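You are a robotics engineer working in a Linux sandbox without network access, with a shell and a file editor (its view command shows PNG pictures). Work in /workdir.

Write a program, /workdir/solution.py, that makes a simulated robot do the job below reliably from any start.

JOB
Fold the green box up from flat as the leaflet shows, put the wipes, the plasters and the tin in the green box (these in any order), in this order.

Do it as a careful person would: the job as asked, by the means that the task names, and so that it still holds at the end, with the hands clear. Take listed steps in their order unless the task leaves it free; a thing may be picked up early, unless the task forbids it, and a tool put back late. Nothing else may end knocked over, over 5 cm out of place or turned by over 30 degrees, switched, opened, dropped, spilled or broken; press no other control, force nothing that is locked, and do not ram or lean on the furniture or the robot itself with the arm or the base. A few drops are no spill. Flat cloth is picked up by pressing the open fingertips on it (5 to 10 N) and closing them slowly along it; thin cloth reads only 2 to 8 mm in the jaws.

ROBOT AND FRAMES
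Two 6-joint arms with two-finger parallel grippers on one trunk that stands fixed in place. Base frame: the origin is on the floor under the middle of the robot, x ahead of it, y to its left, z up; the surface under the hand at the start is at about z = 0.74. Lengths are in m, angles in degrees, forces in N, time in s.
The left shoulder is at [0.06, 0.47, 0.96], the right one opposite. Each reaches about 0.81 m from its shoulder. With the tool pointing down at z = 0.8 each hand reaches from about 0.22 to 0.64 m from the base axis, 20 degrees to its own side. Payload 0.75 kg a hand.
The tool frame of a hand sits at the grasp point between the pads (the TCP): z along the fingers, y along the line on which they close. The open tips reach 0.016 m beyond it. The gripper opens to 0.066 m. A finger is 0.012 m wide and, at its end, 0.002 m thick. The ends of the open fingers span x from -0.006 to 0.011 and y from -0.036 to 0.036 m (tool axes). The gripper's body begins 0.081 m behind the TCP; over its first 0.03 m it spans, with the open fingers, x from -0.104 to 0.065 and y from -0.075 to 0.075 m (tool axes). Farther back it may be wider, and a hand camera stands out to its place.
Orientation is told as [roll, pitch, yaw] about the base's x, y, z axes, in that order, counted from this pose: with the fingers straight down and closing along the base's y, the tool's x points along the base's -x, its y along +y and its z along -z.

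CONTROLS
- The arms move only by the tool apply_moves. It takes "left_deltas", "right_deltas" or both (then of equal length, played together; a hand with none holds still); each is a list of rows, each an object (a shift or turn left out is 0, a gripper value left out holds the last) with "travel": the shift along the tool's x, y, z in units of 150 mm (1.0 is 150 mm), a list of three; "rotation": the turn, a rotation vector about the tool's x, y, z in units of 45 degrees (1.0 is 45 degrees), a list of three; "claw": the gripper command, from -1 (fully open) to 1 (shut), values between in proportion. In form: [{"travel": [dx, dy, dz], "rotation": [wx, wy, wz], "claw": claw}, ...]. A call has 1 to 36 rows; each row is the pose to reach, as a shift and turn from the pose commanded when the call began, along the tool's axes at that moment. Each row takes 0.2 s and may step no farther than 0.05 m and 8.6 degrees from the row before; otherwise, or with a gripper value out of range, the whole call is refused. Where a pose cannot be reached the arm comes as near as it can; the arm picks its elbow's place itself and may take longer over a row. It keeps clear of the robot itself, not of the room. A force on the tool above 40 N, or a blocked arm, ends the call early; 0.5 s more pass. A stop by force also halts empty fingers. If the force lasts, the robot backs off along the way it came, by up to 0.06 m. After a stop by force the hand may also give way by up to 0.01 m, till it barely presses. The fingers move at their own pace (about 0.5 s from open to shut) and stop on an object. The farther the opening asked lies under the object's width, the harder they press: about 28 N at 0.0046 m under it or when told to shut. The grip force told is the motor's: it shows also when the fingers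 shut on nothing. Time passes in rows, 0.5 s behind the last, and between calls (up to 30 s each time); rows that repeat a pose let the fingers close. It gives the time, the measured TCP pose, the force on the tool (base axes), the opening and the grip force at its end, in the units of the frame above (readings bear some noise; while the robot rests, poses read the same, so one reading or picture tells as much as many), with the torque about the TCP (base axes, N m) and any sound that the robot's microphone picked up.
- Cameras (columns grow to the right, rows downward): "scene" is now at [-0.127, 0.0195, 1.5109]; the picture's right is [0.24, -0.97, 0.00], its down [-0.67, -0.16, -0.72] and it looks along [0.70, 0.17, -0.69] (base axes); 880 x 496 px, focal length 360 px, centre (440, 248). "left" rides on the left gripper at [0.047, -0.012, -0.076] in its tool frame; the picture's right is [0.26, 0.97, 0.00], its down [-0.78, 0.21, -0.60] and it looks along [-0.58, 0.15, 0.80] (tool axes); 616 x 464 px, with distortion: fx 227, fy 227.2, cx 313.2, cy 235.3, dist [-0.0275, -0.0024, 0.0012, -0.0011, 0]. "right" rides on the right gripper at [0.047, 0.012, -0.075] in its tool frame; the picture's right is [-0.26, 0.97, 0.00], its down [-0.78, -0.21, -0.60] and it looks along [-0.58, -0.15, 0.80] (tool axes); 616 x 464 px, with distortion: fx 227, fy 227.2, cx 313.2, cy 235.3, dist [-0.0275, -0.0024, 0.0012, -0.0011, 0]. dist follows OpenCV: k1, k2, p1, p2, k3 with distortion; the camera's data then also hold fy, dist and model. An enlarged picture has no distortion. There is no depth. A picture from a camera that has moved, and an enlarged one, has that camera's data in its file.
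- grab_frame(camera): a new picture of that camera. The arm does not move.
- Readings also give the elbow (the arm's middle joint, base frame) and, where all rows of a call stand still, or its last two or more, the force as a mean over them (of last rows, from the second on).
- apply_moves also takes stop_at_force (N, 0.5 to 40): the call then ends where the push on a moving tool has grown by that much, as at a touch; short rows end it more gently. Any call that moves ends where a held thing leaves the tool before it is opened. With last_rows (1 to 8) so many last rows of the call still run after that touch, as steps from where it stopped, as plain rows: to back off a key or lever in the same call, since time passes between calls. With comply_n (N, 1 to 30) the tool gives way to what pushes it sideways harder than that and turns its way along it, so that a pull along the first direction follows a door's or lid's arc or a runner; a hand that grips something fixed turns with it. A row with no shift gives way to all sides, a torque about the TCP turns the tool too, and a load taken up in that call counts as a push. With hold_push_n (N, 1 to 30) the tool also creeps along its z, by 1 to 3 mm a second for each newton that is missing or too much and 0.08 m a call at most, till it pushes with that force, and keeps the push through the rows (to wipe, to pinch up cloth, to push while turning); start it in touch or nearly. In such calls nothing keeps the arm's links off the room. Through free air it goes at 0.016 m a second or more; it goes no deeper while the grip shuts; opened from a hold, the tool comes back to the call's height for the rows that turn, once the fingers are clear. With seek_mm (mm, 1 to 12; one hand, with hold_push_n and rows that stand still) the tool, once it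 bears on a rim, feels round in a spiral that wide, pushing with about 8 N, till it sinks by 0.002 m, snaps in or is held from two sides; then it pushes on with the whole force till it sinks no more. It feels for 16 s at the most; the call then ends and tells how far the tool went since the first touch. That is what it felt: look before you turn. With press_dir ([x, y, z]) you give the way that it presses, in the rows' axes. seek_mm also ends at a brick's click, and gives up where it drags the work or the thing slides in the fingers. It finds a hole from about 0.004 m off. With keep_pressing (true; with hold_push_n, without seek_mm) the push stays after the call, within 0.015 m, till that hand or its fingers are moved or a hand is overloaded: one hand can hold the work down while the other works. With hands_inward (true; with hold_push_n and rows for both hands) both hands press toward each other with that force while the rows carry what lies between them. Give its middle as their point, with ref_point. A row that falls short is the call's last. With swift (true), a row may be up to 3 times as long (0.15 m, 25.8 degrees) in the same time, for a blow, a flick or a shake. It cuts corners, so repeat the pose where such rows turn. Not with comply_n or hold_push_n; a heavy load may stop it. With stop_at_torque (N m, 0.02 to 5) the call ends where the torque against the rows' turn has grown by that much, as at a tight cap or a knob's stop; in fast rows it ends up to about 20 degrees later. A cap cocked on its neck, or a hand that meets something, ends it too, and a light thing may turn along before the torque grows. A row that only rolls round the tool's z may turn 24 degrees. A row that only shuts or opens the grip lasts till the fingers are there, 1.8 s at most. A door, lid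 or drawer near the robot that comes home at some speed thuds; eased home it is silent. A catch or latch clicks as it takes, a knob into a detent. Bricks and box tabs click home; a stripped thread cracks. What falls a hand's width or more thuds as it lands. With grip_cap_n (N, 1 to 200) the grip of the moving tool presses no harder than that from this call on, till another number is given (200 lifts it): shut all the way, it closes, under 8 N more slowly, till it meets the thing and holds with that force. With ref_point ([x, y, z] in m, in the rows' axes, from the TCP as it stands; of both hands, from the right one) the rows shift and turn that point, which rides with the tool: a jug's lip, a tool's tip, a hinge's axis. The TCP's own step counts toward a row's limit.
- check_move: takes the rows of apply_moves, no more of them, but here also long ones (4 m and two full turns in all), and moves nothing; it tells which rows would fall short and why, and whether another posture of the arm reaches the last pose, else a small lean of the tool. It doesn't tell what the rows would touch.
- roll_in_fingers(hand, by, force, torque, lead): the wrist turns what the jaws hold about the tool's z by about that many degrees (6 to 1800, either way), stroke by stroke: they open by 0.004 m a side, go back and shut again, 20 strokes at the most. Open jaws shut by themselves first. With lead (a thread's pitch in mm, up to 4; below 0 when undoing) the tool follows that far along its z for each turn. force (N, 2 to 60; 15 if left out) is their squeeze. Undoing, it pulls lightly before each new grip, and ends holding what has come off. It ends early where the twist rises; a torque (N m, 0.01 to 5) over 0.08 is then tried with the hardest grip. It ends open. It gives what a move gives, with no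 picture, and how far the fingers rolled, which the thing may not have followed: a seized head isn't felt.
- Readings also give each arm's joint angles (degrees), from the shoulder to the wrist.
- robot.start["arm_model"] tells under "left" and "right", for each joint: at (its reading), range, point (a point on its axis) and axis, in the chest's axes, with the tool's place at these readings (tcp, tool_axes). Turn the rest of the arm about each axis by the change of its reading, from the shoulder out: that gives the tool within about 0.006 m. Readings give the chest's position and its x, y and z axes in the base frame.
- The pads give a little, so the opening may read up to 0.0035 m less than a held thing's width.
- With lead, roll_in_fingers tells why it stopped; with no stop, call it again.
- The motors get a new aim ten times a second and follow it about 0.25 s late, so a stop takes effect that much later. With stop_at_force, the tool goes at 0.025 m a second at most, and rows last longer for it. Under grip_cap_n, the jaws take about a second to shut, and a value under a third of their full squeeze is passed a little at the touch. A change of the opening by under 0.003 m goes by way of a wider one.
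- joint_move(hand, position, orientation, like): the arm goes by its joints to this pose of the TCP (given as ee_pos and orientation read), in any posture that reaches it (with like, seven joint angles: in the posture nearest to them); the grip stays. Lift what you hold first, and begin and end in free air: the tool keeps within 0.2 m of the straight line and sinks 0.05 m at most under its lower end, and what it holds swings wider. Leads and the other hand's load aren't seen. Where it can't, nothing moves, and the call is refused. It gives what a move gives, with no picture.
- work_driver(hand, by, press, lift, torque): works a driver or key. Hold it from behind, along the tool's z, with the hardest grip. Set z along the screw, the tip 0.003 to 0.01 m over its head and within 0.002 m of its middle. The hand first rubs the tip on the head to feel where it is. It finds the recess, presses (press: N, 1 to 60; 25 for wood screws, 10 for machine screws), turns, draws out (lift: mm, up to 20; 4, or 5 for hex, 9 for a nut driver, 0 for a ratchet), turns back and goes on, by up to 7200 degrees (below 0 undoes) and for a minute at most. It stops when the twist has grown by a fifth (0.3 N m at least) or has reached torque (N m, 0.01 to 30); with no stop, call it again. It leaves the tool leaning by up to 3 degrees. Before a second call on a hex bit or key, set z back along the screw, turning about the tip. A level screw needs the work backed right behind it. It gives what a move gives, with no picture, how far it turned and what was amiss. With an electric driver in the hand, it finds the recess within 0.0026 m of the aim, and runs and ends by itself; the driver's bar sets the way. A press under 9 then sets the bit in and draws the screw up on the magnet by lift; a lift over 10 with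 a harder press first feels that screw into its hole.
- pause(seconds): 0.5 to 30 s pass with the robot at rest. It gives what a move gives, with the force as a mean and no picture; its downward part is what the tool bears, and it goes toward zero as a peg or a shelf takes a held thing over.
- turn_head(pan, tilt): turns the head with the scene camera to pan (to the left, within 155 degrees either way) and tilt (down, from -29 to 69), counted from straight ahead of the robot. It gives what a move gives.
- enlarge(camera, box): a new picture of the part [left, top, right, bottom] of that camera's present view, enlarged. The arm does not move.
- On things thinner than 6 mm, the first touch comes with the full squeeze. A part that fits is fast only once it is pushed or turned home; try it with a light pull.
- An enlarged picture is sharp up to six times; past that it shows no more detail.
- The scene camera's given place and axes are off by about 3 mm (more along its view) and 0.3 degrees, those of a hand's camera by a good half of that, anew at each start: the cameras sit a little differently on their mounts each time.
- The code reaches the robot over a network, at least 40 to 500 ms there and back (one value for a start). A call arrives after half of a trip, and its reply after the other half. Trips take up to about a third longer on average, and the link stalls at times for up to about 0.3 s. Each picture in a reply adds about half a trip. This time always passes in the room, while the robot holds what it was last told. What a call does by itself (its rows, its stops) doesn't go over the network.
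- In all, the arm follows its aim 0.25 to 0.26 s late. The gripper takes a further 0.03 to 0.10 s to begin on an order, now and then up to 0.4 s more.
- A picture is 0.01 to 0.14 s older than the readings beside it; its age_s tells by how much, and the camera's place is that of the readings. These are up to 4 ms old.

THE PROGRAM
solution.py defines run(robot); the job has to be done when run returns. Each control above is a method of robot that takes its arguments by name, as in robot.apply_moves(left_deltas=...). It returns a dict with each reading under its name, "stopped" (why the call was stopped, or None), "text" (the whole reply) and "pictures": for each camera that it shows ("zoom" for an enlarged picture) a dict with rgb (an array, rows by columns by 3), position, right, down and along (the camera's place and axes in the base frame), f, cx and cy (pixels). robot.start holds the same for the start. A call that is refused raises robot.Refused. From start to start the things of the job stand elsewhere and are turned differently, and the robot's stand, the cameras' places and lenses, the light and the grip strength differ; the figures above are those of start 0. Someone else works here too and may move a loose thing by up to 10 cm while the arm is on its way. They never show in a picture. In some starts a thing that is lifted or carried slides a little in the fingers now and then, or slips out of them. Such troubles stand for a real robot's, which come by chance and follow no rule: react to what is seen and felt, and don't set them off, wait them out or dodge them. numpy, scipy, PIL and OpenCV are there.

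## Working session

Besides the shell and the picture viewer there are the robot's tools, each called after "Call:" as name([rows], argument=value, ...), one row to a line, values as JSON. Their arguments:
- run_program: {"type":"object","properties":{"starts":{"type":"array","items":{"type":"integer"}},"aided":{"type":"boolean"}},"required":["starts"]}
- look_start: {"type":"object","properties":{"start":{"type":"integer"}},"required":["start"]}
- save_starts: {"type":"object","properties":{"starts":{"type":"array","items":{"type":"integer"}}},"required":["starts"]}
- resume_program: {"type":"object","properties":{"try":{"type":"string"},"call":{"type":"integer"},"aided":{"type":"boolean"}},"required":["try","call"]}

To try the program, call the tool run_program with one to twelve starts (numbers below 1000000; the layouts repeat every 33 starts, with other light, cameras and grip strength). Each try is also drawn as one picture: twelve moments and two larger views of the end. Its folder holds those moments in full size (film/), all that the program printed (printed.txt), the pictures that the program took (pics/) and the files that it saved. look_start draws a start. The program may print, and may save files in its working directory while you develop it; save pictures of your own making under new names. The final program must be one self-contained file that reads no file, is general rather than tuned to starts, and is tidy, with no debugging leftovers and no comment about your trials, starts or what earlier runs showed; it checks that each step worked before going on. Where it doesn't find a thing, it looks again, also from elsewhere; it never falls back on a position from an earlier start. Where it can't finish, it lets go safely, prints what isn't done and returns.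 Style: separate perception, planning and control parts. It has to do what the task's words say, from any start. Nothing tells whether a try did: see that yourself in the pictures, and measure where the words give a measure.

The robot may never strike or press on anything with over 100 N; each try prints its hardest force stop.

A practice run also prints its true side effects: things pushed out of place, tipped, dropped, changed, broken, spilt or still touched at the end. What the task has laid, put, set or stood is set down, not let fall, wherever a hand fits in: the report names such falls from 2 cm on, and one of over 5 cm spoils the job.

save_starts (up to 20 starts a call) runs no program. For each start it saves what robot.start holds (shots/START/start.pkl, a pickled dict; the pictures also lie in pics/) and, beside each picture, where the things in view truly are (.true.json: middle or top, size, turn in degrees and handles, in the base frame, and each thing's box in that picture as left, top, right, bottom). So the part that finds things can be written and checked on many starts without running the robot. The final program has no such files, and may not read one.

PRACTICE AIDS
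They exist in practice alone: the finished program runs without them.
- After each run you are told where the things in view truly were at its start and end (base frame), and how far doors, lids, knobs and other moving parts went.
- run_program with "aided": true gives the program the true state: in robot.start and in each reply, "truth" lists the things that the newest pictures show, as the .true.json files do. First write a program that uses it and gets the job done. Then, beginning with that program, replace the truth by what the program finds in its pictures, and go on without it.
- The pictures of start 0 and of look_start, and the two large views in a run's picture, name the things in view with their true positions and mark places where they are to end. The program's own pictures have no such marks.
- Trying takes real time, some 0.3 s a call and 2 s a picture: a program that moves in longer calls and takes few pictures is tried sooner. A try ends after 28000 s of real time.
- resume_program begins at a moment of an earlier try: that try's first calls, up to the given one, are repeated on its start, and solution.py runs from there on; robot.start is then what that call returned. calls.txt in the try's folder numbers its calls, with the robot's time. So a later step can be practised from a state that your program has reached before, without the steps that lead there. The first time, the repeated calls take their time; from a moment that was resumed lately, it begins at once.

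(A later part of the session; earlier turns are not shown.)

```bash
cd /workdir && cat src/a_geo.py src/c_find.py
```

```text
"""Folds the green box up from flat and puts the wipes, the plasters and the tin into it.

GEOMETRY    the arms' kinematics and the box as a tree of hinged panels
PERCEPTION  finds the box, the goods and the free table in pictures, and calibrates the arms
PLANNING    hand poses for each fold, and places on the table where all of them are reachable
CONTROL     moves the soft arms through true poses
JOB         looks, picks the next step, does it and looks again

Lengths are in metres and angles in degrees; tables of box measures and fold keys are in millimetres.
A hand's pose is the point midway between its fingertips and the tool's axes.
"""
import re
from collections import Counter

import cv2
import numpy as np
from scipy.sparse import csr_matrix
from scipy.sparse.csgraph import dijkstra
from scipy.spatial.transform import Rotation

# ---------------------------------------------------------------------------------------------
# GEOMETRY
# ---------------------------------------------------------------------------------------------

X, Y, Z = np.eye(3)
RAD = np.pi / 180
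MM = 0.001
TABLE_Z = 0.74

R_DOWN = np.diag([-1.0, 1.0, -1.0])
HALF_TURN = np.diag([-1.0, -1.0, 1.0])
FLANGE_TO_TOOL = np.array([[0.0, 0, 1], [0, 1, 0], [-1, 0, 0]])
SHOULDER = {"left": np.array([0.06, 0.47, 0.96]), "right": np.array([0.06, -0.47, 0.96])}
SENSE = {"left": -1, "right": 1}
UPPER_ARM, FOREARM, HAND = np.array([0.06, 0.0, 0.3]), 0.3, 0.2
TIP = np.array([0.004, 0.0, 0.016])
FULL_OPEN = 0.066


def unit(v):
    return np.asarray(v, float) / np.linalg.norm(v)


def turn(vector):
    """Rotation matrix of a rotation vector."""
    return cv2.Rodrigues(np.radians(np.asarray(vector, float)))[0]


def rot(axis, angle):
    return turn(unit(axis) * angle)


def rotvec(R):
    return Rotation.from_matrix(R).as_rotvec(degrees=True)


def rpy(roll, pitch, yaw):
    return rot(Z, yaw) @ rot(Y, pitch) @ rot(X, roll) @ R_DOWN


def tool_axes(pointing, closing):
    z = unit(pointing)
    y = unit(closing - z * (closing @ z))
    return np.c_[np.cross(y, z), y, z]


def polar(radius, angle):
    return radius * np.array([np.cos(angle * RAD), np.sin(angle * RAD)])


def wrap(angle, period=360):
    return (angle + period / 2) % period - period / 2


def gap(across, up):
    """Distance from a block, given the distances beyond its side and beyond its top."""
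    return np.hypot(np.maximum(across, 0), np.maximum(up, 0)) + np.minimum(np.maximum(across, up), 0)


def chain(hand, q):
    """TCP pose for six joint angles, with each joint's axis and a point on it."""
    s, p = SENSE[hand], SHOULDER[hand]
    R, axes, points = np.eye(3), [], []
    links = (None, UPPER_ARM, FOREARM * X, None, None, HAND * X)
    for axis, angle, link in zip((s * Z, Y, Y, s * X, Y, s * X), q - np.array([0, 0, 90, 0, 0, 0]), links):
        axes.append(R @ axis)
        points.append(p)
        R = R @ turn(axis * angle)
        if link is not None:
            p = p + R @ link
    return p, R @ FLANGE_TO_TOOL, np.array(axes), np.array(points)


def posture(hand, p, R):
    """Joint angles (elbow up, wrist bent down), spare reach, wrist and elbow for any array of TCP poses."""
    s, upper = SENSE[hand], np.linalg.norm(UPPER_ARM)
    wrist = p - HAND * R[..., 2]
    x, y, z = np.moveaxis(wrist - SHOULDER[hand], -1, 0)
    out, far, yaw = np.hypot(x, y), np.sqrt(x * x + y * y + z * z), np.arctan2(y, x)
    rise = np.arctan2(z, out) + np.arccos(np.clip((upper ** 2 + far ** 2 - FOREARM ** 2) / (2 * upper * far), -1, 1))
    slope = np.arctan2(z - upper * np.sin(rise), out - upper * np.cos(rise))
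    forward = np.stack([np.cos(slope) * np.cos(yaw), np.cos(slope) * np.sin(yaw), np.sin(slope)], -1)
    side = np.stack([-np.sin(yaw), np.cos(yaw), 0 * yaw], -1)
    W = np.stack([forward, side, np.cross(forward, side)], -2) @ R @ FLANGE_TO_TOOL.T
    shoulder = np.pi / 2 - np.arctan2(UPPER_ARM[0], UPPER_ARM[2]) - rise
    q = np.stack([s * yaw, shoulder, np.pi / 2 - shoulder - slope, s * np.arctan2(W[..., 1, 0], -W[..., 2, 0]),
                  np.arccos(np.clip(W[..., 0, 0], -1, 1)), s * np.arctan2(W[..., 0, 1], W[..., 0, 2])], -1)
    return q / RAD, upper + FOREARM - far, wrist, wrist - FOREARM * forward


CARD = 0.0028
FLOOR_Z = TABLE_Z + CARD / 2
HALF_LENGTH, HALF_WIDTH, WALL = 98.3, 61.5, 58.0
SIGN = {"F": -1, "B": 1, "L": -1, "R": 1}
EARS = ("LF", "RF", "LB", "RB")


def blank_panels():
    """Panels of the blank: parent, a point on the crease, its axis, corners, and which sides are cut edges.

    F and B are the long walls; each end L and R has two ears and a flap of outer wall, top strip and inner wall.
    """
    corners = [(HALF_LENGTH * sx, HALF_WIDTH * sy) for sx, sy in ((1, -1), (1, 1), (-1, 1), (-1, -1))]
    panels = {"base": (None, (0, 0, 0), Z, corners, ())}
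    ear = [(95, 64), (149, 65), (152, 67.6), (152, 102.2), (127, 115.5), (95, 117.3)]
    for wall in "FB":
        sy = SIGN[wall]
        corners = [(x, y * sy) for x, y in ((95, HALF_WIDTH), (95, 119.5), (-95, 119.5), (-95, HALF_WIDTH))]
        panels[wall] = ("base", (0, HALF_WIDTH * sy, 0), X * sy, corners, (1,))
        for end in "LR":
            sx = SIGN[end]
            panels[end + wall] = (wall, (95 * sx, 0, 0), -Y * sx, [(x * sx, y * sy) for x, y in ear], (0, 1, 2, 3, 4))
    for end in "LR":
        sx = SIGN[end]
        for part, parent, x0, x1, y0, y1, cut in (("o", "base", HALF_LENGTH, 156.3, 63, 63, (0, 2)),
                                                  ("t", end + "o", 156.3, 163.2, 59, 58.7, (0, 2)),
                                                  ("i", end + "t", 163.2, 219.2, 58.7, 56.3, (0, 1, 2))):
            corners = [(x0 * sx, -y0), (x1 * sx, -y1), (x1 * sx, y1), (x0 * sx, y0)]
            panels[end + part] = (parent, (x0 * sx, 0, 0), -Y * sx, corners, cut)
    return {name: dict(parent=parent, pivot=np.array(pivot) * MM, axis=axis, cut=cut,
                       corners=np.c_[corners, np.zeros(len(corners))] * MM)
            for name, (parent, pivot, axis, corners, cut) in panels.items()}


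def panel_edges(panels):
    """Points along all sides (panel, point, outward direction, cut or not) and each panel's bounding lines."""
    rows, bounds = [], np.zeros((len(panels), 6, 3))
    for k, panel in enumerate(panels.values()):
        corners = panel["corners"]
        for side, (a, b) in enumerate(zip(corners, np.roll(corners, -1, 0))):
            outward = unit(np.cross(b - a, Z))
            outward *= np.sign(outward @ (a - corners.mean(0)))
            bounds[k, side] = outward[0], outward[1], -outward @ a
            count = max(1, int(np.linalg.norm(b - a) / 0.006))
            for point in a + np.outer(np.arange(count) + 0.5, b - a) / count:
                on_tab = abs(point[0]) > 0.219 and 0.020 < abs(point[1]) < 0.044
                rows.append(np.r_[k, point + outward * CARD * on_tab, outward, side in panel["cut"]])
    rows = np.array(rows)
    return rows[:, 0].astype(int), rows[:, 1:4], rows[:, 4:7], rows[:, 7] > 0, bounds


def lineage(name):
    return [name] + lineage(PANELS[name]["parent"]) if name else []


PANELS = blank_panels()
HINGES = list(PANELS)[1:]
MOVES_WITH = np.array([[hinge in lineage(name) for hinge in HINGES] for name in PANELS])
EDGE_PANEL, EDGE_POINT, EDGE_OUTWARD, EDGE_CUT, PANEL_BOUNDS = panel_edges(PANELS)


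class Box:
    """The box on the table, from its state: x, y, yaw and the angles of its creases."""

    def __init__(self, state):
        self.state = np.array(state, float)
        self.p, self.yaw, self.R = np.r_[self.state[:2], FLOOR_Z], self.state[2], rot(Z, self.state[2])
        self.angle = dict(zip(HINGES, self.state[3:]))
        self.frames = {"base": (self.p, self.R)}
        for name in HINGES:
            panel = PANELS[name]
            (p, R), fold = self.frames[panel["parent"]], turn(panel["axis"] * self.angle[name])
            self.frames[name] = p + R @ (panel["pivot"] - fold @ panel["pivot"]), R @ fold
        self.origins, self.axes = (np.array(part) for part in zip(*self.frames.values()))

    def point(self, panel, local):
        p, R = self.frames[panel]
        return np.asarray(local) @ R.T + p

    def place(self, panels, local):
        return self.origins[panels] + np.einsum("nij,nj->ni", self.axes[panels], local)

    def folded(self, **angles):
        return Box(np.r_[self.state[:3], [angles.get(name, self.angle[name]) for name in HINGES]])

    def moved(self, spot):
        return Box(np.r_[spot, self.state[3:]])

    def first_hit(self, eye, points):
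        """Where the ray from the eye through each point meets a panel, as a share of the way to the point."""
        start = np.einsum("pji,pj->pi", self.axes, eye - self.origins)[:, None]
        way = (points - eye) @ self.axes
        share = -start[..., 2] / (way[..., 2] + 1e-12)
        hit = start + way * share[..., None]
        hit[..., 2] = 1
        inside = (hit @ PANEL_BOUNDS.transpose(0, 2, 1)).max(2) <= 0
        return np.where(inside & (share > 0), share, np.inf).min(0)

    def room_inside(self, P):
        """How far within the walls of the finished box the points lie, seen from above."""
        x, y, _ = np.moveaxis(np.abs((P - self.p) @ self.R), -1, 0)
        return np.minimum(0.089 - x, 0.060 - y)

    def distance(self, P):
        """Distance from the ring of walls of the finished box."""
        return gap(np.abs(self.room_inside(P) + 0.005) - 0.005, P[..., 2] - FLOOR_Z - WALL * MM)


GOODS = {"tin": (50, 50, 28), "plasters": (70, 42, 24), "wipes": (86, 46, 30)}
LABEL_RADIUS = 0.021
CIRCLE = np.c_[polar(1, np.arange(0, 360, 7.5)).T, np.zeros(48)]
CUBE_EDGES = np.array([np.roll([t, a, b], axis) for axis in range(3) for a in (-1, 1) for b in (-1, 1)
                       for t in np.linspace(-0.85, 0.85, 8)])


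class Thing:
    """One of the goods at a pose; at rest its z is up, and the jaws take it across its y."""

    def __init__(self, name, size, p, R):
        self.name, self.size, self.p, self.R, self.round = name, size, p, R, name == "tin"
        self.yaw, self.tilt = np.arctan2(R[1, 0], R[0, 0]) / RAD, np.arccos(min(R[2, 2], 1)) / RAD
        self.bottom, self.top = p[2] - size[2] / 2, p[2] + size[2] / 2

    def placed(self, p, R):
        return Thing(self.name, self.size, p, R)

    def carried(self, before, after):
        """The thing after a frame (position, axes) that it rides with has moved."""
        change = after[1] @ before[1].T
        return self.placed(after[0] + change @ (self.p - before[0]), change @ self.R)

    def edges(self):
        return self.p + (np.r_[CIRCLE + Z, CIRCLE - Z] if self.round else CUBE_EDGES) * self.size / 2 @ self.R.T

    def outline(self, eye):
        """Points where its colour ends, as seen from the eye: round the tin's label, or round a whole packet."""
        if self.round:
            return self.p + (CIRCLE * LABEL_RADIUS + Z * self.size[2] / 2) @ self.R.T
        facing = (np.abs(CUBE_EDGES) == 1) & (CUBE_EDGES * ((eye - self.p) @ self.R) > self.size / 2)
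        return self.edges()[facing.sum(1) == 1]

    def distance(self, P):
        local = np.abs((P - self.p) @ self.R)
        x, y, z = np.moveaxis(local - self.size / 2, -1, 0)
        return gap(np.linalg.norm(local[..., :2], axis=-1) - self.size[0] / 2 if self.round else gap(x, y), z)


CELL = 0.005
GRID = np.stack(np.meshgrid(np.arange(-0.1, 1.0, CELL), np.arange(-0.7, 0.9, CELL), [TABLE_Z], indexing="ij"), -1)[:, :, 0]
DECK_SHADOW = 0.2


def cell_of(P):
    return (P[..., :2] - GRID[0, 0, :2]) / CELL


def morph(mask, operation, radius):
    size = 2 * round(radius / CELL) + 1
    disc = cv2.getStructuringElement(cv2.MORPH_ELLIPSE, (size, size))
    return cv2.morphologyEx(mask.astype(np.uint8), operation, disc) > 0


def distance_to(mask):
    """Distance of each cell from the mask, negative inside it."""
    outside, inside = (cv2.distanceTransform(m.astype(np.uint8), cv2.DIST_L2, 5) for m in (~mask, mask))
    return np.clip((outside - inside) * CELL, -1, 1)


def from_above(pic):
    """The picture laid onto the table's plane, and which cells it shows."""
    return pic.sample(pic.project(GRID)), pic.shows(GRID) & (GRID[..., 0] > DECK_SHADOW)


def silhouette(box, pic):
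    """The cells of the table's plane that the box covers in the picture."""
    mask = np.zeros(GRID.shape[:2], np.uint8)
    for name, panel in PANELS.items():
        ray = box.point(name, panel["corners"]) - pic.p
        cells = cell_of(pic.p + ray * (TABLE_Z - pic.p[2]) / ray[:, 2:])
        cv2.fillConvexPoly(mask, np.round(cells[:, ::-1] * 16).astype(np.int32), 1, shift=4)
    return morph(mask, cv2.MORPH_CLOSE, CELL)


def search_box(box, pic, turns, within):
    """The place (x, y, yaw) near the box's own where its shape best covers the green in the picture."""
    colour, shown = from_above(pic)
    green = np.where(is_card(colour), 1.0, np.where(is_robot(colour), 0.0, -1.0)) * shown
    half = round(0.26 / CELL)
    green = np.pad(green, half).astype(np.float32)
    i, j = np.round(cell_of(box.p)).astype(int)
    near, found = np.linalg.norm(GRID - box.p, axis=-1) < within, []
    for yaw in box.yaw + turns:
        shape = silhouette(box.moved([*GRID[i, j, :2], yaw]), pic)
        template = np.pad(2.0 * shape - morph(shape, cv2.MORPH_DILATE, 0.015), half)
        template = template[i:i + 2 * half + 1, j:j + 2 * half + 1].astype(np.float32)
        score = np.where(near, cv2.matchTemplate(green, template, cv2.TM_CCORR), -np.inf)
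        found.append((score.max(), *GRID.reshape(-1, 3)[score.argmax(), :2], yaw))
    return np.array(max(found)[1:])


def refold(box, pics, part):
    """The box with the crease angles of one wall, ear or end flap that agree best with the pictures."""
    moving = MOVES_WITH[:, HINGES.index(part + "o" if part in ("L", "R") else part)]

    def rating(shape):
        confirmed, denied = evidence(shape, pics, 6)
        return confirmed.sum() - denied.sum() if shape is box or confirmed[moving].sum() > 5 else -np.inf

    def best(shapes):
        return max([box] + [box.folded(**shape) for shape in shapes], key=rating)

    if part not in ("L", "R"):
        return best({part: angle} for angle in range(-4, 112, 4))
    outer, strip, inner = (part + panel for panel in "oti")
    bends = {0, 180, round(box.angle[strip] + box.angle[inner])}
    box = best({outer: angle, strip: bend / 2, inner: bend / 2} for angle in range(-2, 95, 4) for bend in bends)
    return best({strip: bend / 2, inner: bend / 2} for bend in range(0, 185, 6))


class Sighting:
    """A belief fitted to pictures, with how well they bear it out."""

    def __init__(self, prior, pics, reaches):
        self.belief = prior.fitted(pics, reaches)
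        self.box = self.belief.box
        confirmed, denied = evidence(self.box, pics)
        self.confirmed, self.score = confirmed.sum(), confirmed.sum() - denied.sum()
        self.doubt = (denied.sum() + 10) / (confirmed.sum() + 1)
        wrong = [name for name, yes, no in zip(HINGES, confirmed[1:], denied[1:]) if no > 3 + 0.4 * yes]
        self.wrong = {name[0] if name[-1] in "oti" else name for name in wrong}


def sight_box(prior, pics, changed=(), reaches=(16, 10, 6, 4, 3)):
    """Fits the belief to the pictures, and tries other angles for the parts that may have changed."""
    best, parts = Sighting(prior, pics, reaches), set(changed)
    for _ in range(2):
        box, start = best.box, prior.copy()
        for part in sorted(parts, key=lambda name: (name not in ("F", "B"), name)):
            box = refold(box, pics, part)
        angles = {name: box.angle[name] for name in HINGES if abs(box.angle[name] - best.box.angle[name]) > 3}
        if not angles:
            break
        if prior.C[0, 0] > 0.003 ** 2:
            start.x[:3] = best.box.state[:3]
        start.expect(5, **angles)
        trial = Sighting(start, pics, reaches[-4:])
        if trial.score < best.score + 4 or trial.confirmed < best.confirmed + 2:
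            break
        best, prior, parts = trial, start, trial.wrong & parts
    return best


class TableMap:
    """Distances on the table's plane: to low things, to tall things, and to the end of the free table top."""

    def __init__(self, pic, box):
        colour, shown = from_above(pic)
        light, covered = colour.mean(-1), morph(silhouette(box, pic), cv2.MORPH_DILATE, 0.015)
        tint = np.ptp(colour, axis=-1) / (light + 0.05)
        pale = shown & (tint < 0.2) & ~is_robot(colour)
        contrast = np.abs(light - cv2.GaussianBlur(light, (0, 0), 1.2)) / (light + 0.01)
        plain = morph(pale & (contrast < 0.025) | covered, cv2.MORPH_OPEN, 0.03)
        labels = cv2.connectedComponents(plain.astype(np.uint8), connectivity=4)[1]
        table = labels == labels[tuple(np.round(cell_of(box.p)).astype(int))]
        table = morph(table, cv2.MORPH_DILATE, 0.01) & (pale | covered)
        red, green, blue = np.moveaxis(colour, -1, 0)
        coloured = shown & ~is_robot(colour) & ((red > 1.2 * green) | (blue > 1.3 * red) | (tint > 0.7))
        low = morph(morph(coloured & ~covered, cv2.MORPH_CLOSE, 0.01), cv2.MORPH_OPEN, 0.01)
        printed = morph((pale | shown & is_card(colour)) & ~table & ~low, cv2.MORPH_CLOSE, 0.01)
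        patches = cv2.connectedComponents(morph(printed, cv2.MORPH_OPEN, 0.03).astype(np.uint8))[1]
        inner = np.where(morph(patches > 0, cv2.MORPH_ERODE, 0.02), patches, 0)
        marks = np.bincount(inner.ravel(), ((contrast > 0.06) & (light > 0.55)).ravel(), patches.max() + 1)
        tall = (patches > 0) & (marks[patches] * CELL ** 2 > 0.003)
        self.to_low, self.to_tall, self.to_rim = distance_to(low), distance_to(tall), distance_to(~table)
```

```bash
cd /workdir && cat src/b_see.py dv.py xp.py; cat solution.py; cat build.py
```

```text
# ---------------------------------------------------------------------------------------------
# PERCEPTION
# ---------------------------------------------------------------------------------------------

class Picture:
    """A white-balanced camera picture with its lens; the belief corrects its place (p, R)."""

    def __init__(self, data, source, reading=None):
        self.source, self.reading = source, reading
        self.told_p = np.array(data["position"], float)
        self.told_R = Rotation.from_matrix(np.array([data["right"], data["down"], data["along"]]).T).as_matrix()
        self.p, self.R = self.told_p, self.told_R
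        self.f = np.array([data["f"], data.get("fy", data["f"])])
        self.c = np.array([data["cx"], data["cy"]]) - 0.5
        self.k = np.array(data.get("dist", np.zeros(5)), float)
        image = cv2.GaussianBlur(data["rgb"].astype(np.float32), (0, 0), 0.6)
        pixels = image[::4, ::4].reshape(-1, 3)
        darkest = pixels.min(1)
        pale = pixels[(darkest > 0.7 * pixels.max(1)) & (darkest > 0.6 * np.percentile(darkest, 97))]
        white = np.median(pale, 0) if len(pale) > 100 else np.full(3, 170.0)
        self.colour = (image / white).astype(np.float32)

    def project(self, P):
        Q = (P - self.p) @ self.R
        z = np.maximum(Q[..., 2], 0.01)
        x, y, k = Q[..., 0] / z, Q[..., 1] / z, self.k
        r2 = np.minimum(x * x + y * y, 4.0)
        gain = 1 + k[0] * r2 + k[1] * r2 * r2
        return np.stack([x * gain + 2 * k[2] * x * y + k[3] * (r2 + 2 * x * x),
                         y * gain + k[2] * (r2 + 2 * y * y) + 2 * k[3] * x * y], -1) * self.f + self.c

    def shows(self, P, margin=5):
        Q, uv = (P - self.p) @ self.R, self.project(P)
        size = np.array(self.colour.shape[1::-1])
        return ((Q[..., 2] > 0.015) & (np.hypot(Q[..., 0], Q[..., 1]) < 1.8 * Q[..., 2])
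                & ((uv > margin) & (uv < size - 1 - margin)).all(-1))

    def sample(self, uv):
        return cv2.remap(self.colour, uv.astype(np.float32), None, cv2.INTER_LINEAR)


def is_card(colour):
    r, g, b = np.moveaxis(colour, -1, 0)
    return (g - r > 0.11 * (g + r + 0.1)) & (g > b)


def is_cut_edge(colour):
    r, g, b = np.moveaxis(colour, -1, 0)
    return (r - b > 0.1 * (r + b + 0.1)) & ~is_card(colour)


def is_robot(colour, brightest=0.36):
    return (colour.mean(-1) < brightest) & ~is_card(colour) & ~is_cut_edge(colour)


def has_colour_of(name, colour, shaded=False):
    """Yellow, red or blue; shaded takes in the paler and browner tints of a packet's glare and sides."""
    r, g, b = np.moveaxis(colour, -1, 0) + 0.02
    if name == "wipes":
        glare = shaded & (g - b > 0.15 * r) & (g > 0.95 * r) & (r > 0.85)
        return (g < 1.1 * r) & ((g - b > 0.39 * r) & (g > 0.72 * r) | glare)
    if name == "plasters":
        return (g < 0.62 * r) & (shaded | (g - b < 0.17 * r))
    return (b > 1.3 * r) & (b > g)


def is_goods(colour):
    return np.any([has_colour_of(name, colour) for name in GOODS], 0)


def visible_edges(box, pic):
    """Where the picture should show green card end, at a brown cut edge or against the table.

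    Returns panel, point in the blank, pixel, outward normal and a short step along the edge for each place.
    """
    axes = box.axes[EDGE_PANEL]
    facing = np.sign(((pic.p - box.origins) * box.axes[..., 2]).sum(1))[EDGE_PANEL, None]
    local = EDGE_POINT + Z * facing * CARD / 2
    P, outward = box.place(EDGE_PANEL, local), np.einsum("nij,nj->ni", axes, EDGE_OUTWARD)
    uv = pic.project(P)
    along = pic.project(P + np.cross(outward, axes[..., 2]) * 0.002) - uv
    normal = along[:, ::-1] * [1, -1] / (np.linalg.norm(along, axis=1, keepdims=True) + 1e-9)
    normal *= np.sign(((pic.project(P + outward * MM) - uv) * normal).sum(1, keepdims=True))
    band = ((pic.project(P - axes[..., 2] * facing * CARD) - uv) * normal).sum(1)
    pixel = normal @ pic.R[:, :2].T * ((P - pic.p) @ pic.R[:, 2:]) / pic.f[0]
    probes = np.r_[P, P - 4 * pixel, P + 4 * pixel, P + outward * 0.005]
    here, inside, outside, beyond = box.first_hit(pic.p, probes).reshape(4, -1)
    banded = EDGE_CUT & (band > 1.5) & ((beyond - 1) * np.linalg.norm(P - pic.p, axis=1) > 0.01)
    keep = pic.shows(P) & (here > 0.999) & np.isfinite(inside) & (banded | np.isinf(outside))
    keep &= np.linalg.norm(along, axis=1) > 0.5
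    return EDGE_PANEL[keep], local[keep], uv[keep], normal[keep], along[keep]


def find_edges(pic, uv, normal, along, reach):
    """Offset along each normal of the nearest end of green card; whether found; whether something is in the way."""
    offsets = np.arange(-reach - 4, reach + 5)
    line = uv[:, None] + normal[:, None] * offsets[:, None]
    colour = sum(pic.sample(line + along[:, None] * k) for k in (-1, 0, 1)) / 3
    green, light, card = colour[..., 1] - colour[..., 0], colour.mean(-1), is_card(colour)
    ground = is_cut_edge(colour) | ~card & (light > 0.3)

    def at(values, k):
        return values[:, 4 + k:len(offsets) - 4 + k]

    before, step, after = (at(green, k - 1) - at(green, k + 1) for k in (-1, 0, 1))
    good = (step >= after) & (step > before) & (step > 0.3 * at(green, -2))
    good &= (at(card, -2) | at(card, -3)) & at(card, -4) & (at(ground, 1) | at(ground, 2) | at(ground, 3))
    rows, best = np.arange(len(uv)), np.where(good, np.abs(offsets[4:-4]), 1e3).argmin(1)
    a, b, c = before[rows, best], step[rows, best], after[rows, best]
    offset = offsets[4 + best] + np.clip(0.5 * (a - c) / np.minimum(a - 2 * b + c, -1e-6), -1, 1)
    sides = colour[:, [reach, reach + 8]]
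    return offset, good[rows, best], (is_robot(sides, 0.62) | is_goods(sides)).any(1)


def evidence(box, pics, tolerance=3):
    """For each panel, how many of its edge points the pictures confirm and how many they deny."""
    counts = np.zeros((2, len(PANELS)))
    for pic in pics:
        panels, local, uv, normal, along = visible_edges(box, pic)
        if len(panels):
            offset, found, covered = find_edges(pic, uv, normal, along, tolerance)
            covered |= np.linalg.norm(box.place(panels, local) - pic.p, axis=1) < 0.09
            counts[0] += np.bincount(panels, found * (1 - 0.5 * (offset / (tolerance + 1)) ** 2), len(PANELS))
            counts[1] += np.bincount(panels, ~found & ~covered, len(PANELS))
    return counts


BOX = slice(0, 15)
ARM = {"left": slice(15, 27), "right": slice(27, 39)}
MOUNT = {"left": slice(39, 45), "right": slice(45, 51), "scene": slice(51, 57)}
ARM_SPREAD = np.array([0.5, 0.6, 0.6, 2.5, 2.5, 2.5] + [0.006] * 3 + [0.3] * 3)
ARM_DRIFT = np.array([0.02, 0.02, 0.02, 0.08, 0.08, 0.08] + [0.0002] * 3 + [0.0] * 3)
MOUNT_SPREAD = np.array([0.002] * 3 + [0.25] * 3)
SCENE_SPREAD = np.array([0.003, 0.003, 0.006, 0.3, 0.3, 0.3])
HAND_JITTER = np.array([0.0005] * 3 + [0.12] * 3)
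SCENE_JITTER = np.array([0.0003] * 3 + [0.02] * 3)


class Belief:
    """One Gaussian estimate of the box, of the errors in the arms' readings and of the cameras' mounts."""

    def __init__(self):
        spread = np.r_[np.ones(15), ARM_SPREAD, ARM_SPREAD, MOUNT_SPREAD, MOUNT_SPREAD, SCENE_SPREAD]
        self.x, self.C = np.zeros(len(spread)), np.diag(spread ** 2)

    @property
    def box(self):
        return Box(self.x[BOX])

    def copy(self):
        twin = Belief()
        twin.x, twin.C = self.x.copy(), self.C.copy()
        return twin

    def assume(self, index, value, spread):
        self.x[index] = value
        self.C[index, :] = 0
        self.C[:, index] = 0
        self.C[index, index] = np.square(spread)

    def expect(self, spread, **angles):
        for name, angle in angles.items():
            self.assume(3 + HINGES.index(name), angle, spread)

    def loosen(self, part, spread):
        self.C[part, part] += np.diag(np.square(spread))

    def true_tool(self, hand, reading, x=None):
        """True TCP pose for a reading (position, axes, joints), with the joints' axes and places."""
        error, (p, R, q) = (self.x if x is None else x)[ARM[hand]], reading
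        p0, R0 = chain(hand, q)[:2]
        p1, R1, axes, points = chain(hand, q + error[:6])
        tilt, shoulder = turn(error[9:]), SHOULDER[hand]
        return shoulder + error[6:9] + tilt @ (p1 + p - p0 - shoulder), tilt @ R1 @ R0.T @ R, axes, points + error[6:9]

    def as_read(self, hand, p, R):
        """The joint angles that the arm reads when its TCP truly has this pose; spare reach, wrist and elbow."""
        error, shoulder = self.x[ARM[hand]], SHOULDER[hand]
        tilt = turn(error[9:])
        q, *rest = posture(hand, shoulder + (p - shoulder - error[6:9]) @ tilt, tilt.T @ R)
        return wrap(q - error[:6]), *rest

    def locate(self, pic, x=None, jitter=0.0):
        """Sets the picture's true place; returns the motions (column, axis, pivot, shift) that it depends on."""
        x = self.x if x is None else x
        p, R, motions, none = pic.told_p, pic.told_R, [], np.zeros(3)
        if pic.source != "scene":
            tool_p, tool_R, axes, points = self.true_tool(pic.source, pic.reading, x)
            change, first = tool_R @ pic.reading[1].T, ARM[pic.source].start
            p, R = tool_p + change @ (p - pic.reading[0]), change @ R
            motions += [(first + i, axes[i], points[i], none) for i in range(6)]
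            motions += [(first + 6 + i, none, none, axis) for i, axis in enumerate((X, Y, Z))]
            motions += [(first + 9 + i, axis, points[0], none) for i, axis in enumerate((X, Y, Z))]
        mount, first = x[MOUNT[pic.source]] + jitter, MOUNT[pic.source].start
        pic.p, pic.R = p + R @ mount[:3], R @ turn(mount[3:])
        motions += [(first + i, none, none, R[:, i]) for i in range(3)]
        return motions + [(first + 3 + i, R[:, i], pic.p, none) for i in range(3)]

    def linearise(self, pic, x, jitter, panels, local, normal):
        """Projected model points and the derivatives of their offsets along the normals."""
        box, motions = Box(x[BOX]), self.locate(pic, x, jitter)
        P = box.place(panels, local)
        uv = pic.project(P)
        slope = np.stack([((pic.project(P + axis * 1e-5) - uv) * normal).sum(1) / 1e-5 for axis in (X, Y, Z)], 1)
        moment, J = np.cross(P, slope), np.zeros((len(P), len(x)))

        def rate(axis, pivot):
            return (moment @ axis + slope @ np.cross(pivot, axis)) * RAD

        J[:, :2], J[:, 2] = slope[:, :2], rate(Z, box.p)
        for i, name in enumerate(HINGES):
            axis, pivot = box.frames[name][1] @ PANELS[name]["axis"], box.point(name, PANELS[name]["pivot"])
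            J[:, 3 + i] = MOVES_WITH[panels, i] * rate(axis, pivot)
        for column, axis, pivot, shift in motions:
            J[:, column] = -rate(axis, pivot) - slope @ shift
        return uv, J

    def fitted(self, pics, reaches):
        """A new belief whose model lies on the pictures' edges, searched within shrinking reaches (pixels)."""
        n = len(self.x)
        jitter = np.concatenate([SCENE_JITTER if pic.source == "scene" else HAND_JITTER for pic in pics])
        own = [slice(n + 6 * i, n + 6 * i + 6) for i in range(len(pics))]
        C = np.diag(np.r_[np.zeros(n), jitter] ** 2)
        C[:n, :n] = self.C
        prior, known = np.r_[self.x, 0 * jitter], np.linalg.inv(C)
        state = prior.copy()
        for reach in reaches:
            matches = []
            for pic, part in zip(pics, own):
                self.locate(pic, state[:n], state[part])
                panels, local, uv, normal, along = visible_edges(Box(state[BOX]), pic)
                if len(panels):
                    offset, found, _ = find_edges(pic, uv, normal, along, reach)
                    target = uv + normal * offset[:, None]
                    matches.append((pic, part, panels[found], local[found], target[found], normal[found]))
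            for _ in range(2):
                H, gradient = known.copy(), known @ (state - prior)
                for pic, part, panels, local, target, normal in matches:
                    uv, J = self.linearise(pic, state[:n], state[part], panels, local, normal)
                    J = np.c_[J, np.zeros((len(J), len(jitter)))]
                    J[:, part] = J[:, MOUNT[pic.source]]
                    miss = ((uv - target) * normal).sum(1)
                    weight = 0.35 / (max(1.0, reach / 4) ** 2 + miss ** 2)
                    H, gradient = H + J.T @ (J * weight[:, None]), gradient + J.T @ (weight * miss)
                state = state - np.linalg.solve(H, gradient)
        result = Belief()
        result.x, result.C = state[:n], np.linalg.inv(H)[:n, :n]
        for pic, part in zip(pics, own):
            result.locate(pic, jitter=state[part])
        return result
"""dev harness for sol.py: logs against truth, saves looks, resume"""
import os,sys,pickle,traceback,time,glob
import sol
from sol import *
from tv import true_box,SHORT,draw
from tile import tile
class Spy:
    def __init__(s,robot):
        s.robot=robot; s.start=robot.start; s.Refused=robot.Refused; s.T={}; s.calls=0; s.time=0; s.seen=[]; s.note(robot.start); s.raw=[]; s.job=None; s.trace=False
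    def note(s,o):
        if o.get('truth') is not None: s.seen=[t['name'] for t in o.get('truth',[])]
        for t in o.get('truth',[]): s.T[t['name']]=t
    def __getattr__(s,name):
        f=getattr(s.robot,name)
        def call(**kw):
            try: o=f(**kw)
            except s.Refused as e: s.calls+=1; print('  !! refused',s.calls,str(e)[:200]); raise
            s.calls+=1; s.note(o)
            if 'left_ee_pos' in o:
                s.time=o['time']
                e=[(k,v) for k,v in o.items() if not k.startswith(('left','right','chest','head','stops so')) and k not in('text','time','stopped','truth','pictures')]
                if o.get('stopped'): print('  !! stop',s.calls,str(o['stopped'])[:110],*['%s%s'%(a.hand[0],np.round((np.array(o[a.hand+'_ee_pos'])-a.aim[0])*1000)) for a in s.job.rig.arms.values() if a.pressing])
                e=[x for x in e if not x[0].startswith('stopped in')]
                if e: print('  !!',s.calls,str(e)[:330])
                if name=='apply_moves' and any('reach' in k for k in o): print('  !!',s.calls,[(k,v) for k,v in o.items() if 'reach' in k])
                if s.trace and name=='apply_moves':
                    h='left' if 'left_deltas' in kw else 'right'
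                    print('     .',s.calls,h[0],'w%.1f g%.0f'%(o[h+'_gripper_width']*1000,o[h+'_grip_force']),'F',o[h+'_wrist_force'],s.angles())
            return o
        return call
    def angles(s):
        if 'green box' not in s.T: return ''
        b=true_box(s.T); t=s.T['green box']
        return '(%.0f,%.0f,%d%s) '%(b.p[0]*1000,b.p[1]*1000,b.yaw,' T%d'%t['tilt'] if t['tilt']>1 else '')+' '.join('%s%.0f%s'%(k,v,'' if 'green box '+LONG[k] in s.seen else '?') for k,v in b.angle.items() if abs(v)>3)
LONG={v:k for k,v in SHORT.items()}
def errors(box,T):
    if 'green box' not in T: return ''
    t=true_box(T); x=t.state.copy()
    if abs(wrap(box.yaw-x[2]))>90:
        sw=str.maketrans('FBLR','BFRL'); x=np.r_[x[:2],x[2]+180,[t.angle[h.translate(sw)] for h in HINGES]]
    e=box.state-x; a=dict(zip(HINGES,e[3:]))
    for m in 'LR': a[m+'i']+=a.pop(m+'t')
    return 'err %.1f %.1f %.1f '%(e[0]*1000,e[1]*1000,wrap(e[2]))+' '.join('%s%+.0f'%(k,v) for k,v in a.items() if abs(v)>2.5)
def shape(box): return '(%.0f,%.0f,%.0f) '%(box.p[0]*1000,box.p[1]*1000,box.yaw)+' '.join('%s%.0f'%(k,v) for k,v in box.angle.items() if abs(v)>3)
def save(job):
    spy=job.rig.robot; os.makedirs('st',exist_ok=True); g=job.rig
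    d=dict(belief=g.belief,arms={h:{k:v for k,v in a.__dict__.items() if k!='rig'} for h,a in g.arms.items()},readings={k:v for k,v in g.readings.items() if k!='pictures'},T=spy.T,table=job.planner and job.planner.table,
           job={k:v for k,v in job.__dict__.items() if k not in('rig','left','right','planner')})
    pickle.dump(d,open('st/%d.pkl'%spy.calls,'wb'))
def wrapf(owner,name,before=None,after=None):
    f=getattr(owner,name)
    def g(*a,**k):
        if before: before(*a,**k)
        r=f(*a,**k)
        if after: after(r,*a,**k)
        return r
    setattr(owner,name,g)
def make(robot,run=None,call=None,trace=()):
    spy=Spy(robot); job=spy.job=Job(spy); os.makedirs('looks',exist_ok=True); last={}
    init=Picture.__init__
    def pinit(self,data,source,reading=None): init(self,data,source,reading); self.data=data
    Picture.__init__=pinit
    def sighted(r,prior,pics,changed=(),reaches=None):
        print('   see',spy.calls,'%s'%''.join(p.source[0] for p in pics),'s%.0f d%.2f'%(r.score,r.doubt),*r.wrong,errors(r.box,spy.T))
        pickle.dump(dict(prior=prior,T=spy.T,changed=changed,reaches=reaches,post=r.belief,pics=[({k:(cv2.imencode('.png',v)[1] if k=='rgb' else v) for k,v in p.data.items()},p.source,p.reading) for p in pics]),open('looks/%d.pkl'%spy.calls,'wb'))
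    wrapf(sol,'sight_box',after=sighted)
    def head(kind,txt):
        spy.trace=kind in trace; print(last.get('at',spy.calls),'t%.0f'%spy.time,kind,txt,'|',spy.angles(),flush=True)
    def at(j,*a): last['at']=spy.calls; save(j)
    wrapf(SagModel,'learn',after=lambda r,m,aim,p,R,*a:r or print('  !! resync',spy.calls,m.hand,np.round((p-chain(m.hand,aim)[0])*1000)))
    wrapf(Job,'next_fold',before=at)
    wrapf(Job,'fold',before=lambda j,s,w:head(s.kind,'%s %s'%(s.part,w.options or '')))
    wrapf(Job,'tuck',before=lambda j,s,w:head(s.kind,'%s %s'%(s.part,w[1].options)))
    wrapf(Job,'move_box',before=lambda j,w,p:head('move','%s -> %s'%(w.options,np.round(p[-1]*[1000,1000,1]))))
    wrapf(Job,'calibrate',after=lambda r,j,a:None if last.get(a.hand) else (last.update({a.hand:1}),print('  calib',a.hand,np.round(j.rig.belief.x[ARM[a.hand]]*([1]*6+[1000]*3+[1]*3),1))))
    wrapf(Job,'next_transfer',before=at)
    wrapf(Job,'transfer',before=lambda j,s,w:head('pack','%s %s spin%d p%d r%d w%.0f slot%s'%(s.thing.name,w.hand,w.options['grasp'].spin,w.options['grasp'].pitch,w.options['grasp'].roll,w.options['grasp'].opening*1000,np.round(s.slot.p[:2]*1000))))
    def thing_log(tag,r,**d):
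        th,su=r; t=spy.T.get(th.name); e=''
        if t: e='%s y%+.0f'%(np.round((th.p-t['centre'])*1000,1),0 if th.round else wrap(th.yaw-t['yaw'],180))+(' tilt%.0f/%d'%(th.tilt,t['tilt']) if th.tilt>3 or t['tilt']>1 else '')+('' if th.name in spy.seen else '?')
        print('   %s'%tag,spy.calls,th.name,d['pic'].source[0],'%.2f'%su,e)
        p=d.pop('pic'); pickle.dump(dict(d,result=r,T=spy.T,pic=({k:(cv2.imencode('.png',v)[1] if k=='rgb' else v) for k,v in p.data.items()},p.source,p.p,p.R)),open('things/%d.pkl'%spy.calls,'wb'))
    os.makedirs('things',exist_ok=True)
    wrapf(sol,'sight_thing',before=lambda *a:last.update(inner=1),after=lambda r,n,place,pic,box:(last.update(inner=0),thing_log('find',r,place=place,pic=pic,box=box)))
    wrapf(sol,'fit_thing',after=lambda r,g,sp,views,box:None if last.get('inner') else thing_log('hand' if sp is IN_HAND else 'rest' if sp is AT_REST else 'put ',r,guess=g,spread=sp,pic=views[0].pic,box=box))
    def inbox(r,arm,pose):
        b=true_box(spy.T); print('   set',spy.calls,*['%s%s%s'%(n[0],np.round((np.array(spy.T[n]['centre'])-b.p)@b.R*1000).astype(int),'y%.0f'%wrap(spy.T[n]['yaw']-b.yaw-90,180) if n!='tin' else '') for n in GOODS if n in spy.T and np.linalg.norm(spy.T[n]['centre']-b.p)<0.12])
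    wrapf(sol,'set_down',after=inbox)
    job.head=head
    if run:
        d=pickle.load(open('/workdir/runs/%s/st/%d.pkl'%(run,call),'rb')); spy.calls=call; g=job.rig
        g.belief=d['belief']; g.readings=d['readings']; spy.T=d['T']; job.__dict__.update(d['job']); job.planner=Planner(g,d['table']); last.update(left=1)
        for h,a in d['arms'].items(): g.arms[h].__dict__.update(a)
        g.picture('scene'); job.survey=lambda:None
    Job.head=staticmethod(head); del job.head
    return spy,job
def main(robot,run=None,call=None,trace=(),only=None):
    spy,job=make(robot,run,call,trace)
    if run: del job.survey; Job.survey=lambda s:None
    try: only(job) if only else job.run()
    except Exception: traceback.print_exc(file=sys.stdout)
    save(job); print('END',spy.calls,'t%.0f'%spy.time,spy.angles(),flush=True)
    for k in range(12): print()
"""pinch experiments"""
from dv import *
def fingers(arm,sec):
    p,R=arm.pose; s=np.sign(R[:,1]@sec.outward); d=R[:,1]*s*arm.width/2
    return 'in(%.1f,%.1f) out(%.1f,%.1f)'%(*sec.measure(p-d),*sec.measure(p+d))
def wrench(arm): return np.r_[arm.told('wrist_force'),arm.told('wrist_torque')]
def stat(arm,box,wall,tag):
    spy=arm.rig.robot; sec=Section(box,wall); w=wrench(arm); t=true_box(spy.T)
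    if not hasattr(box,'t0'): box.t0=t.p
    print('  %-6s'%tag,'w%.1f g%.0f'%(arm.width*1000,arm.told('grip_force')),fingers(arm,sec),'Fz%.0f Fo%.0f Fa%.0f T%.2f'%(w[2],w[:3]@sec.outward,w[:3]@sec.axis,w[3:]@sec.axis),'card%+.0f'%((t.p-box.t0)@sec.outward*1000),spy.angles().split(')')[1])
VARIANTS=[]
def pinch2(arm,box,wall):
    v=dict(press=24,cap=12,top=44,roll0=-2.5 if box.angle[wall]<10 else -.5,inset=3,width=66); v.update(VARIANTS.pop(0) if VARIANTS else {}); press,cap,top,roll0,inset,width=v.values()
    sec=Section(box,wall); st=lambda tag:stat(arm,box,wall,tag)
    hold=lambda z,r=roll0,w=width:sec.hold(INNER,-inset,z,r,w)
    arm.follow([hold(40),hold(6)]); arm.settle(); st('hover'); arm.go(*hold(1.4),loaded=True); arm.bear(press); st('press')
    w=arm.grip(0,cap)/MM; st('shut')
    if w>45:
        rs=np.linspace(roll0,top,16)[1:]
        for part in np.split(rs,3): arm.follow(keep_jaws(hold(1.4,r,w-2) for r in part),press=press); st('r%.0f'%part[-1])
    else: top=roll0
    arm.follow([hold(4,top,w)[:2],hold(8,top,66),hold(8,top,66)],loaded=True)
    arm.follow([hold(25,top/2,66),hold(70,0,66)]); print('  ->',arm.rig.robot.angles())
def passes(job,fn,n=4,limit=45):
    sol.FOLDS['pinch']=fn
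    for k in range(n):
        todo=[[Step('pinch',w,{w:min(job.box.angle[w]+17,38)})] for w in sorted('FB',key=lambda w:-job.box.angle[w]) if job.box.angle[w]<limit]
        if not todo: break
        job.next_fold(todo)
def fresh(job): job.survey(); job.calibrate(job.left)
def probe(arm,box,wall):
    v=dict(press=32,cap=12,roll0=-2,inset=3,top=12); u=VARIANTS.pop(0); v.update(u); press,cap,roll0,inset,top=v.values()
    sec=Section(box,wall); spy=arm.rig.robot; out=[]; p0=true_box(spy.T).p
    def st(tag):
        w=wrench(arm); a=spy.T['green box %s wall'%{'F':'front','B':'back'}[wall]]
        out.append('%s w%.1f F%.0f/%.0f T%.1f c%.0f'%(tag,arm.width*1000,w[2],w[:3]@sec.outward,w[3:]@sec.axis,(true_box(spy.T).p-p0)@sec.outward*1000)+(' a%.1f'%true_box(spy.T).angle[wall] if tag>'q' else ''))
    hold=lambda z,r=roll0,w=66:sec.hold(INNER,-inset,z,r,w)
    arm.follow([hold(40),hold(7)]); arm.settle(); arm.go(*hold(1.4),loaded=True); arm.bear(press); st('p')
    w=arm.grip(0,cap)/MM; st('g')
    if w>45:
        arm.follow(keep_jaws(hold(1.4,r,w-2) for r in (2,5)),press=press); st('r')
        arm.follow(keep_jaws(hold(1.4,r,w-2) for r in (8,top)),press=press); st('s')
        arm.follow(keep_jaws(hold(1.4,r,w-2) for r in (3,0)),press=press)
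    arm.go(*hold(4,0,w)[:2],loaded=True); arm.follow([hold(8,0),hold(8,0),hold(70,0)])
    print(*u.items(),' | '.join(out))
def probes(job,vs):
    VARIANTS[:]=vs; sol.FOLDS['pinch']=probe; Job.count=lambda *a:None
    import builtins; P=builtins.print
    dvp=lambda *a,**k:None if not a or str(a[0]).startswith('   see') or 'pinch' in a else P(*a,**k)
    import dv; dv.print=dvp
    while VARIANTS:
        try: job.next_fold([[Step('pinch','B',{'B':0})]])
        except Interrupted as e: P('INT',str(e)[:60]); job.let_go(); job.expect_change(); job.look([job.left])
def pinch3(arm,box,wall,roll=0):
    v=dict(press=30,cap=9,roll0=-1.8,inset=4.5,parts=((2.4,6.5),(10.7,15)),pics=1); v.update(VARIANTS.pop(0)); press,cap,roll0,inset,parts,pics=v.values()
    sec=Section(box,wall); spy=arm.rig.robot
    def st(tag,pic=0):
        if pic and pics: cv2.imwrite('p%03d_%s.png'%(spy.calls,tag),arm.rig.call('grab_frame',camera='left')['pictures']['left']['rgb'][...,::-1])
        stat(arm,box,wall,tag)
    hold=lambda z,r=roll0,w=66:sec.hold(INNER,-inset,z,r,w)
    arm.follow([hold(40),hold(6)]); arm.settle(); st('hover',1); arm.go(*hold(1.4),loaded=True); st('touch'); arm.bear(press); st('press',1)
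    w=arm.grip(0,cap)/MM; st('shut',1)
    for part in parts: arm.follow(keep_jaws(hold(1.4,r,w-1) for r in part),press=press); st('r%.0f'%part[-1],1)
    arm.follow(keep_jaws(hold(1.4,r,w-2) for r in (8,3,0)),press=press)
    arm.go(*hold(4,0,w)[:2],loaded=True); arm.follow([hold(8,0),hold(8,0),hold(70,0)]); print(' q',np.round(arm.wanted))
def probes3(job,vs,wall='B',fn=None):
    VARIANTS[:]=vs; sol.FOLDS['pinch']=fn or pinch3; Job.count=lambda *a:None
    while VARIANTS:
        print(VARIANTS[0])
        try: job.next_fold([[Step('pinch',wall,{wall:0})]])
        except Interrupted as e: print('INT',str(e)[:60]); job.let_go(); job.expect_change(); job.look([job.left])
def probe4(arm,box,wall,roll=0):
    v=dict(press=28,press2=28,cap=13,cap2=13,roll0=-2,inset=4.5); u=VARIANTS.pop(0); v.update(u); press,press2,cap,cap2,roll0,inset=v.values()
    sec=Section(box,wall); spy=arm.rig.robot; out=[]; p0=true_box(spy.T).p
    def st(tag):
        w=wrench(arm); t=true_box(spy.T)
        out.append('%s w%.1f g%.0f F%.0f T%.1f'%(tag,arm.width*1000,arm.told('grip_force'),w[2],w[3:]@sec.axis)+(' a%.0f'%max(t.angle['F'],t.angle['B']) if tag>'q' else ''))
    hold=lambda z,r=roll0,w=66:sec.hold(INNER,-inset,z,r,w)
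    arm.follow([hold(40),hold(6)]); arm.settle(); arm.go(*hold(1.4),loaded=True); arm.bear(press)
    w=arm.grip(0,cap)/MM; st('g')
    if w>45:
        arm.follow(keep_jaws(hold(1.4,r,w-1) for r in (-0.5,2.5)),press=press); st('r')
        arm.follow(keep_jaws(hold(1.4,r,w-1) for r in (6,9.5,13)),press=press2,grip_cap_n=cap2); st('s')
        arm.follow(keep_jaws(hold(1.4,r,w-2) for r in (6,0,-1)),press=press)
    arm.go(*hold(4,0,w)[:2],loaded=True); arm.follow([hold(8,0),hold(8,0),hold(70,0)])
    print('=',*u.values(),' | '.join(out))
def quiet():
    import builtins,dv; P=builtins.print
    dv.print=lambda *a,**k:None if not a or str(a[0]).startswith(('   see','  !!')) or 'pinch' in a else P(*a,**k)
def probes4(job,vs,fn):
    VARIANTS[:]=vs; sol.FOLDS['pinch']=fn; Job.count=lambda *a:None; quiet()
    while VARIANTS:
        try: job.next_fold([[Step('pinch',w,{w:0}) for w in 'FB']])
        except Interrupted as e: print('INT',str(e)[:60]); job.let_go(); job.expect_change(); job.look([job.left])
def probe5(arm,box,wall,roll=0):
    v=dict(press=30,cap=12,roll0=-2,inset=4.5,mode='step',rate=3,extra=0); u=VARIANTS.pop(0); v.update(u); press,cap,roll0,inset,mode,rate,extra=v.values()
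    sec=Section(box,wall); spy=arm.rig.robot; out=[]; p0=true_box(spy.T).p
    def st(tag):
        w=wrench(arm); t=true_box(spy.T); p,R=arm.pose; s=np.sign(R[:,1]@sec.outward); d=R[:,1]*s*arm.width/2
        out.append('%s w%.1f g%.0f F%.0f/%.0f/%.0f x%.0f c%.0f'%(tag,arm.width*1000,arm.told('grip_force'),w[2],w[:3]@sec.outward,w[:3]@sec.axis,sec.measure(p-d)[0],(t.p-p0)@sec.outward*1000)+(' a%.0f'%max(t.angle['F'],t.angle['B']) if tag>'q' else ''))
    hold=lambda z,r=roll0,w=66:sec.hold(INNER,-inset,z,r,w)
    arm.follow([hold(40),hold(6)]); arm.settle(); arm.go(*hold(1.4),loaded=True); arm.bear(press)
    w=arm.grip(0,cap)/MM; st('g')
    if mode=='step':
        for r in np.arange(roll0+rate,13.1,rate):
            arm.go(*hold(1.4,r,w-1)[:2],press=press); st('r%.0f'%r)
            if arm.width<0.05: break
            ex=arm.told('wrist_force')[2]-arm.idle_force[2]-press; arm.trim[2]=np.clip(arm.trim[2]+0.8*ex*extra,-20,0)
    elif mode=='freeze':
        aim=arm.sag.aim; push=arm.push.copy(); arm.sag.aim=lambda q,p:aim(q,np.where([0,1,1,0,0,0],push,p))
        arm.follow(keep_jaws(hold(1.4,r,w-1) for r in np.arange(roll0+rate,13.1,rate)),press=press); st('s'); del arm.sag.aim
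    else:
        arm.follow(keep_jaws(hold(1.4,r,w-1) for r in np.arange(roll0+rate,13.1,rate)),press=press); st('s')
    arm.trim[2]=0
    arm.follow(keep_jaws(hold(1.4,r,w-2) for r in (6,0,-1)),press=15)
    arm.go(*hold(4,0,w)[:2],loaded=True); arm.follow([hold(8,0),hold(8,0),hold(70,0)])
    print('=',*u.values(),' | '.join(out))
def probes5(job,vs,fn,wall):
    VARIANTS[:]=vs; sol.FOLDS['pinch']=fn; Job.count=lambda *a:None; quiet()
    while VARIANTS:
        try: job.next_fold([[Step('pinch',wall,{wall:0})]])
        except Interrupted as e: print('INT',str(e)[:60]); job.let_go(); job.expect_change(); job.look([job.left])
def watch(job,hand='right'):
    """print truth after each skill-level move of a hand"""
    spy=job.rig.robot
    def show(tag):
        a=job.rig.arms[hand]; b=job.box; held=watch.end; sec=Section(b,held); p=a.pose[0]; g=a.goal[0]; F=np.array(a.told('wrist_force'))
        print('  ',spy.calls,tag,'w%.0f'%(a.width*1000),'x%.0f z%.0f (goal %.0f %.0f)'%(*sec.measure(p),*sec.measure(g)),'F%.0f/%.0f'%(F[2],F@sec.outward),spy.angles())
    wrapf(Job,'tuck',before=lambda j,s,w:setattr(watch,'end',other(s.part)))
    wrapf(sol,'hold_ears',before=lambda *a,**k:job.rig.close_up(job.box.p))
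    wrapf(sol,'hold_end',before=lambda *a,**k:job.rig.close_up(job.box.p))
    wrapf(sol,'push_flap_over',before=lambda *a,**k:job.rig.close_up(job.box.p))
    wrapf(Arm,'bear',after=lambda r,a,*x,**k:a.hand==hand and show('bear'))
    for n in ('lift_flap','push_flap_over','roll_flap'): wrapf(sol,n,after=lambda *a,n=n,**k:show(n))
def one_fold(j):
    try: j.next_fold(folds_to_do(j.box,j.latched))
    except Interrupted as e: print('INT',e)
import sys; sys.path.insert(0,'/workdir')
import dv,xp,sol
def go(j): xp.watch(j); xp.one_fold(j)
def run(robot): dv.main(robot,'068_start20',319,only=go)
import glob,sys
code=''.join(open(f).read() for f in sorted(glob.glob('/workdir/src/[a-z]_*.py')))
open('/workdir/sol.py','w').write(code)
if 'final' in sys.argv: open('/workdir/solution.py','w').write(code)
```

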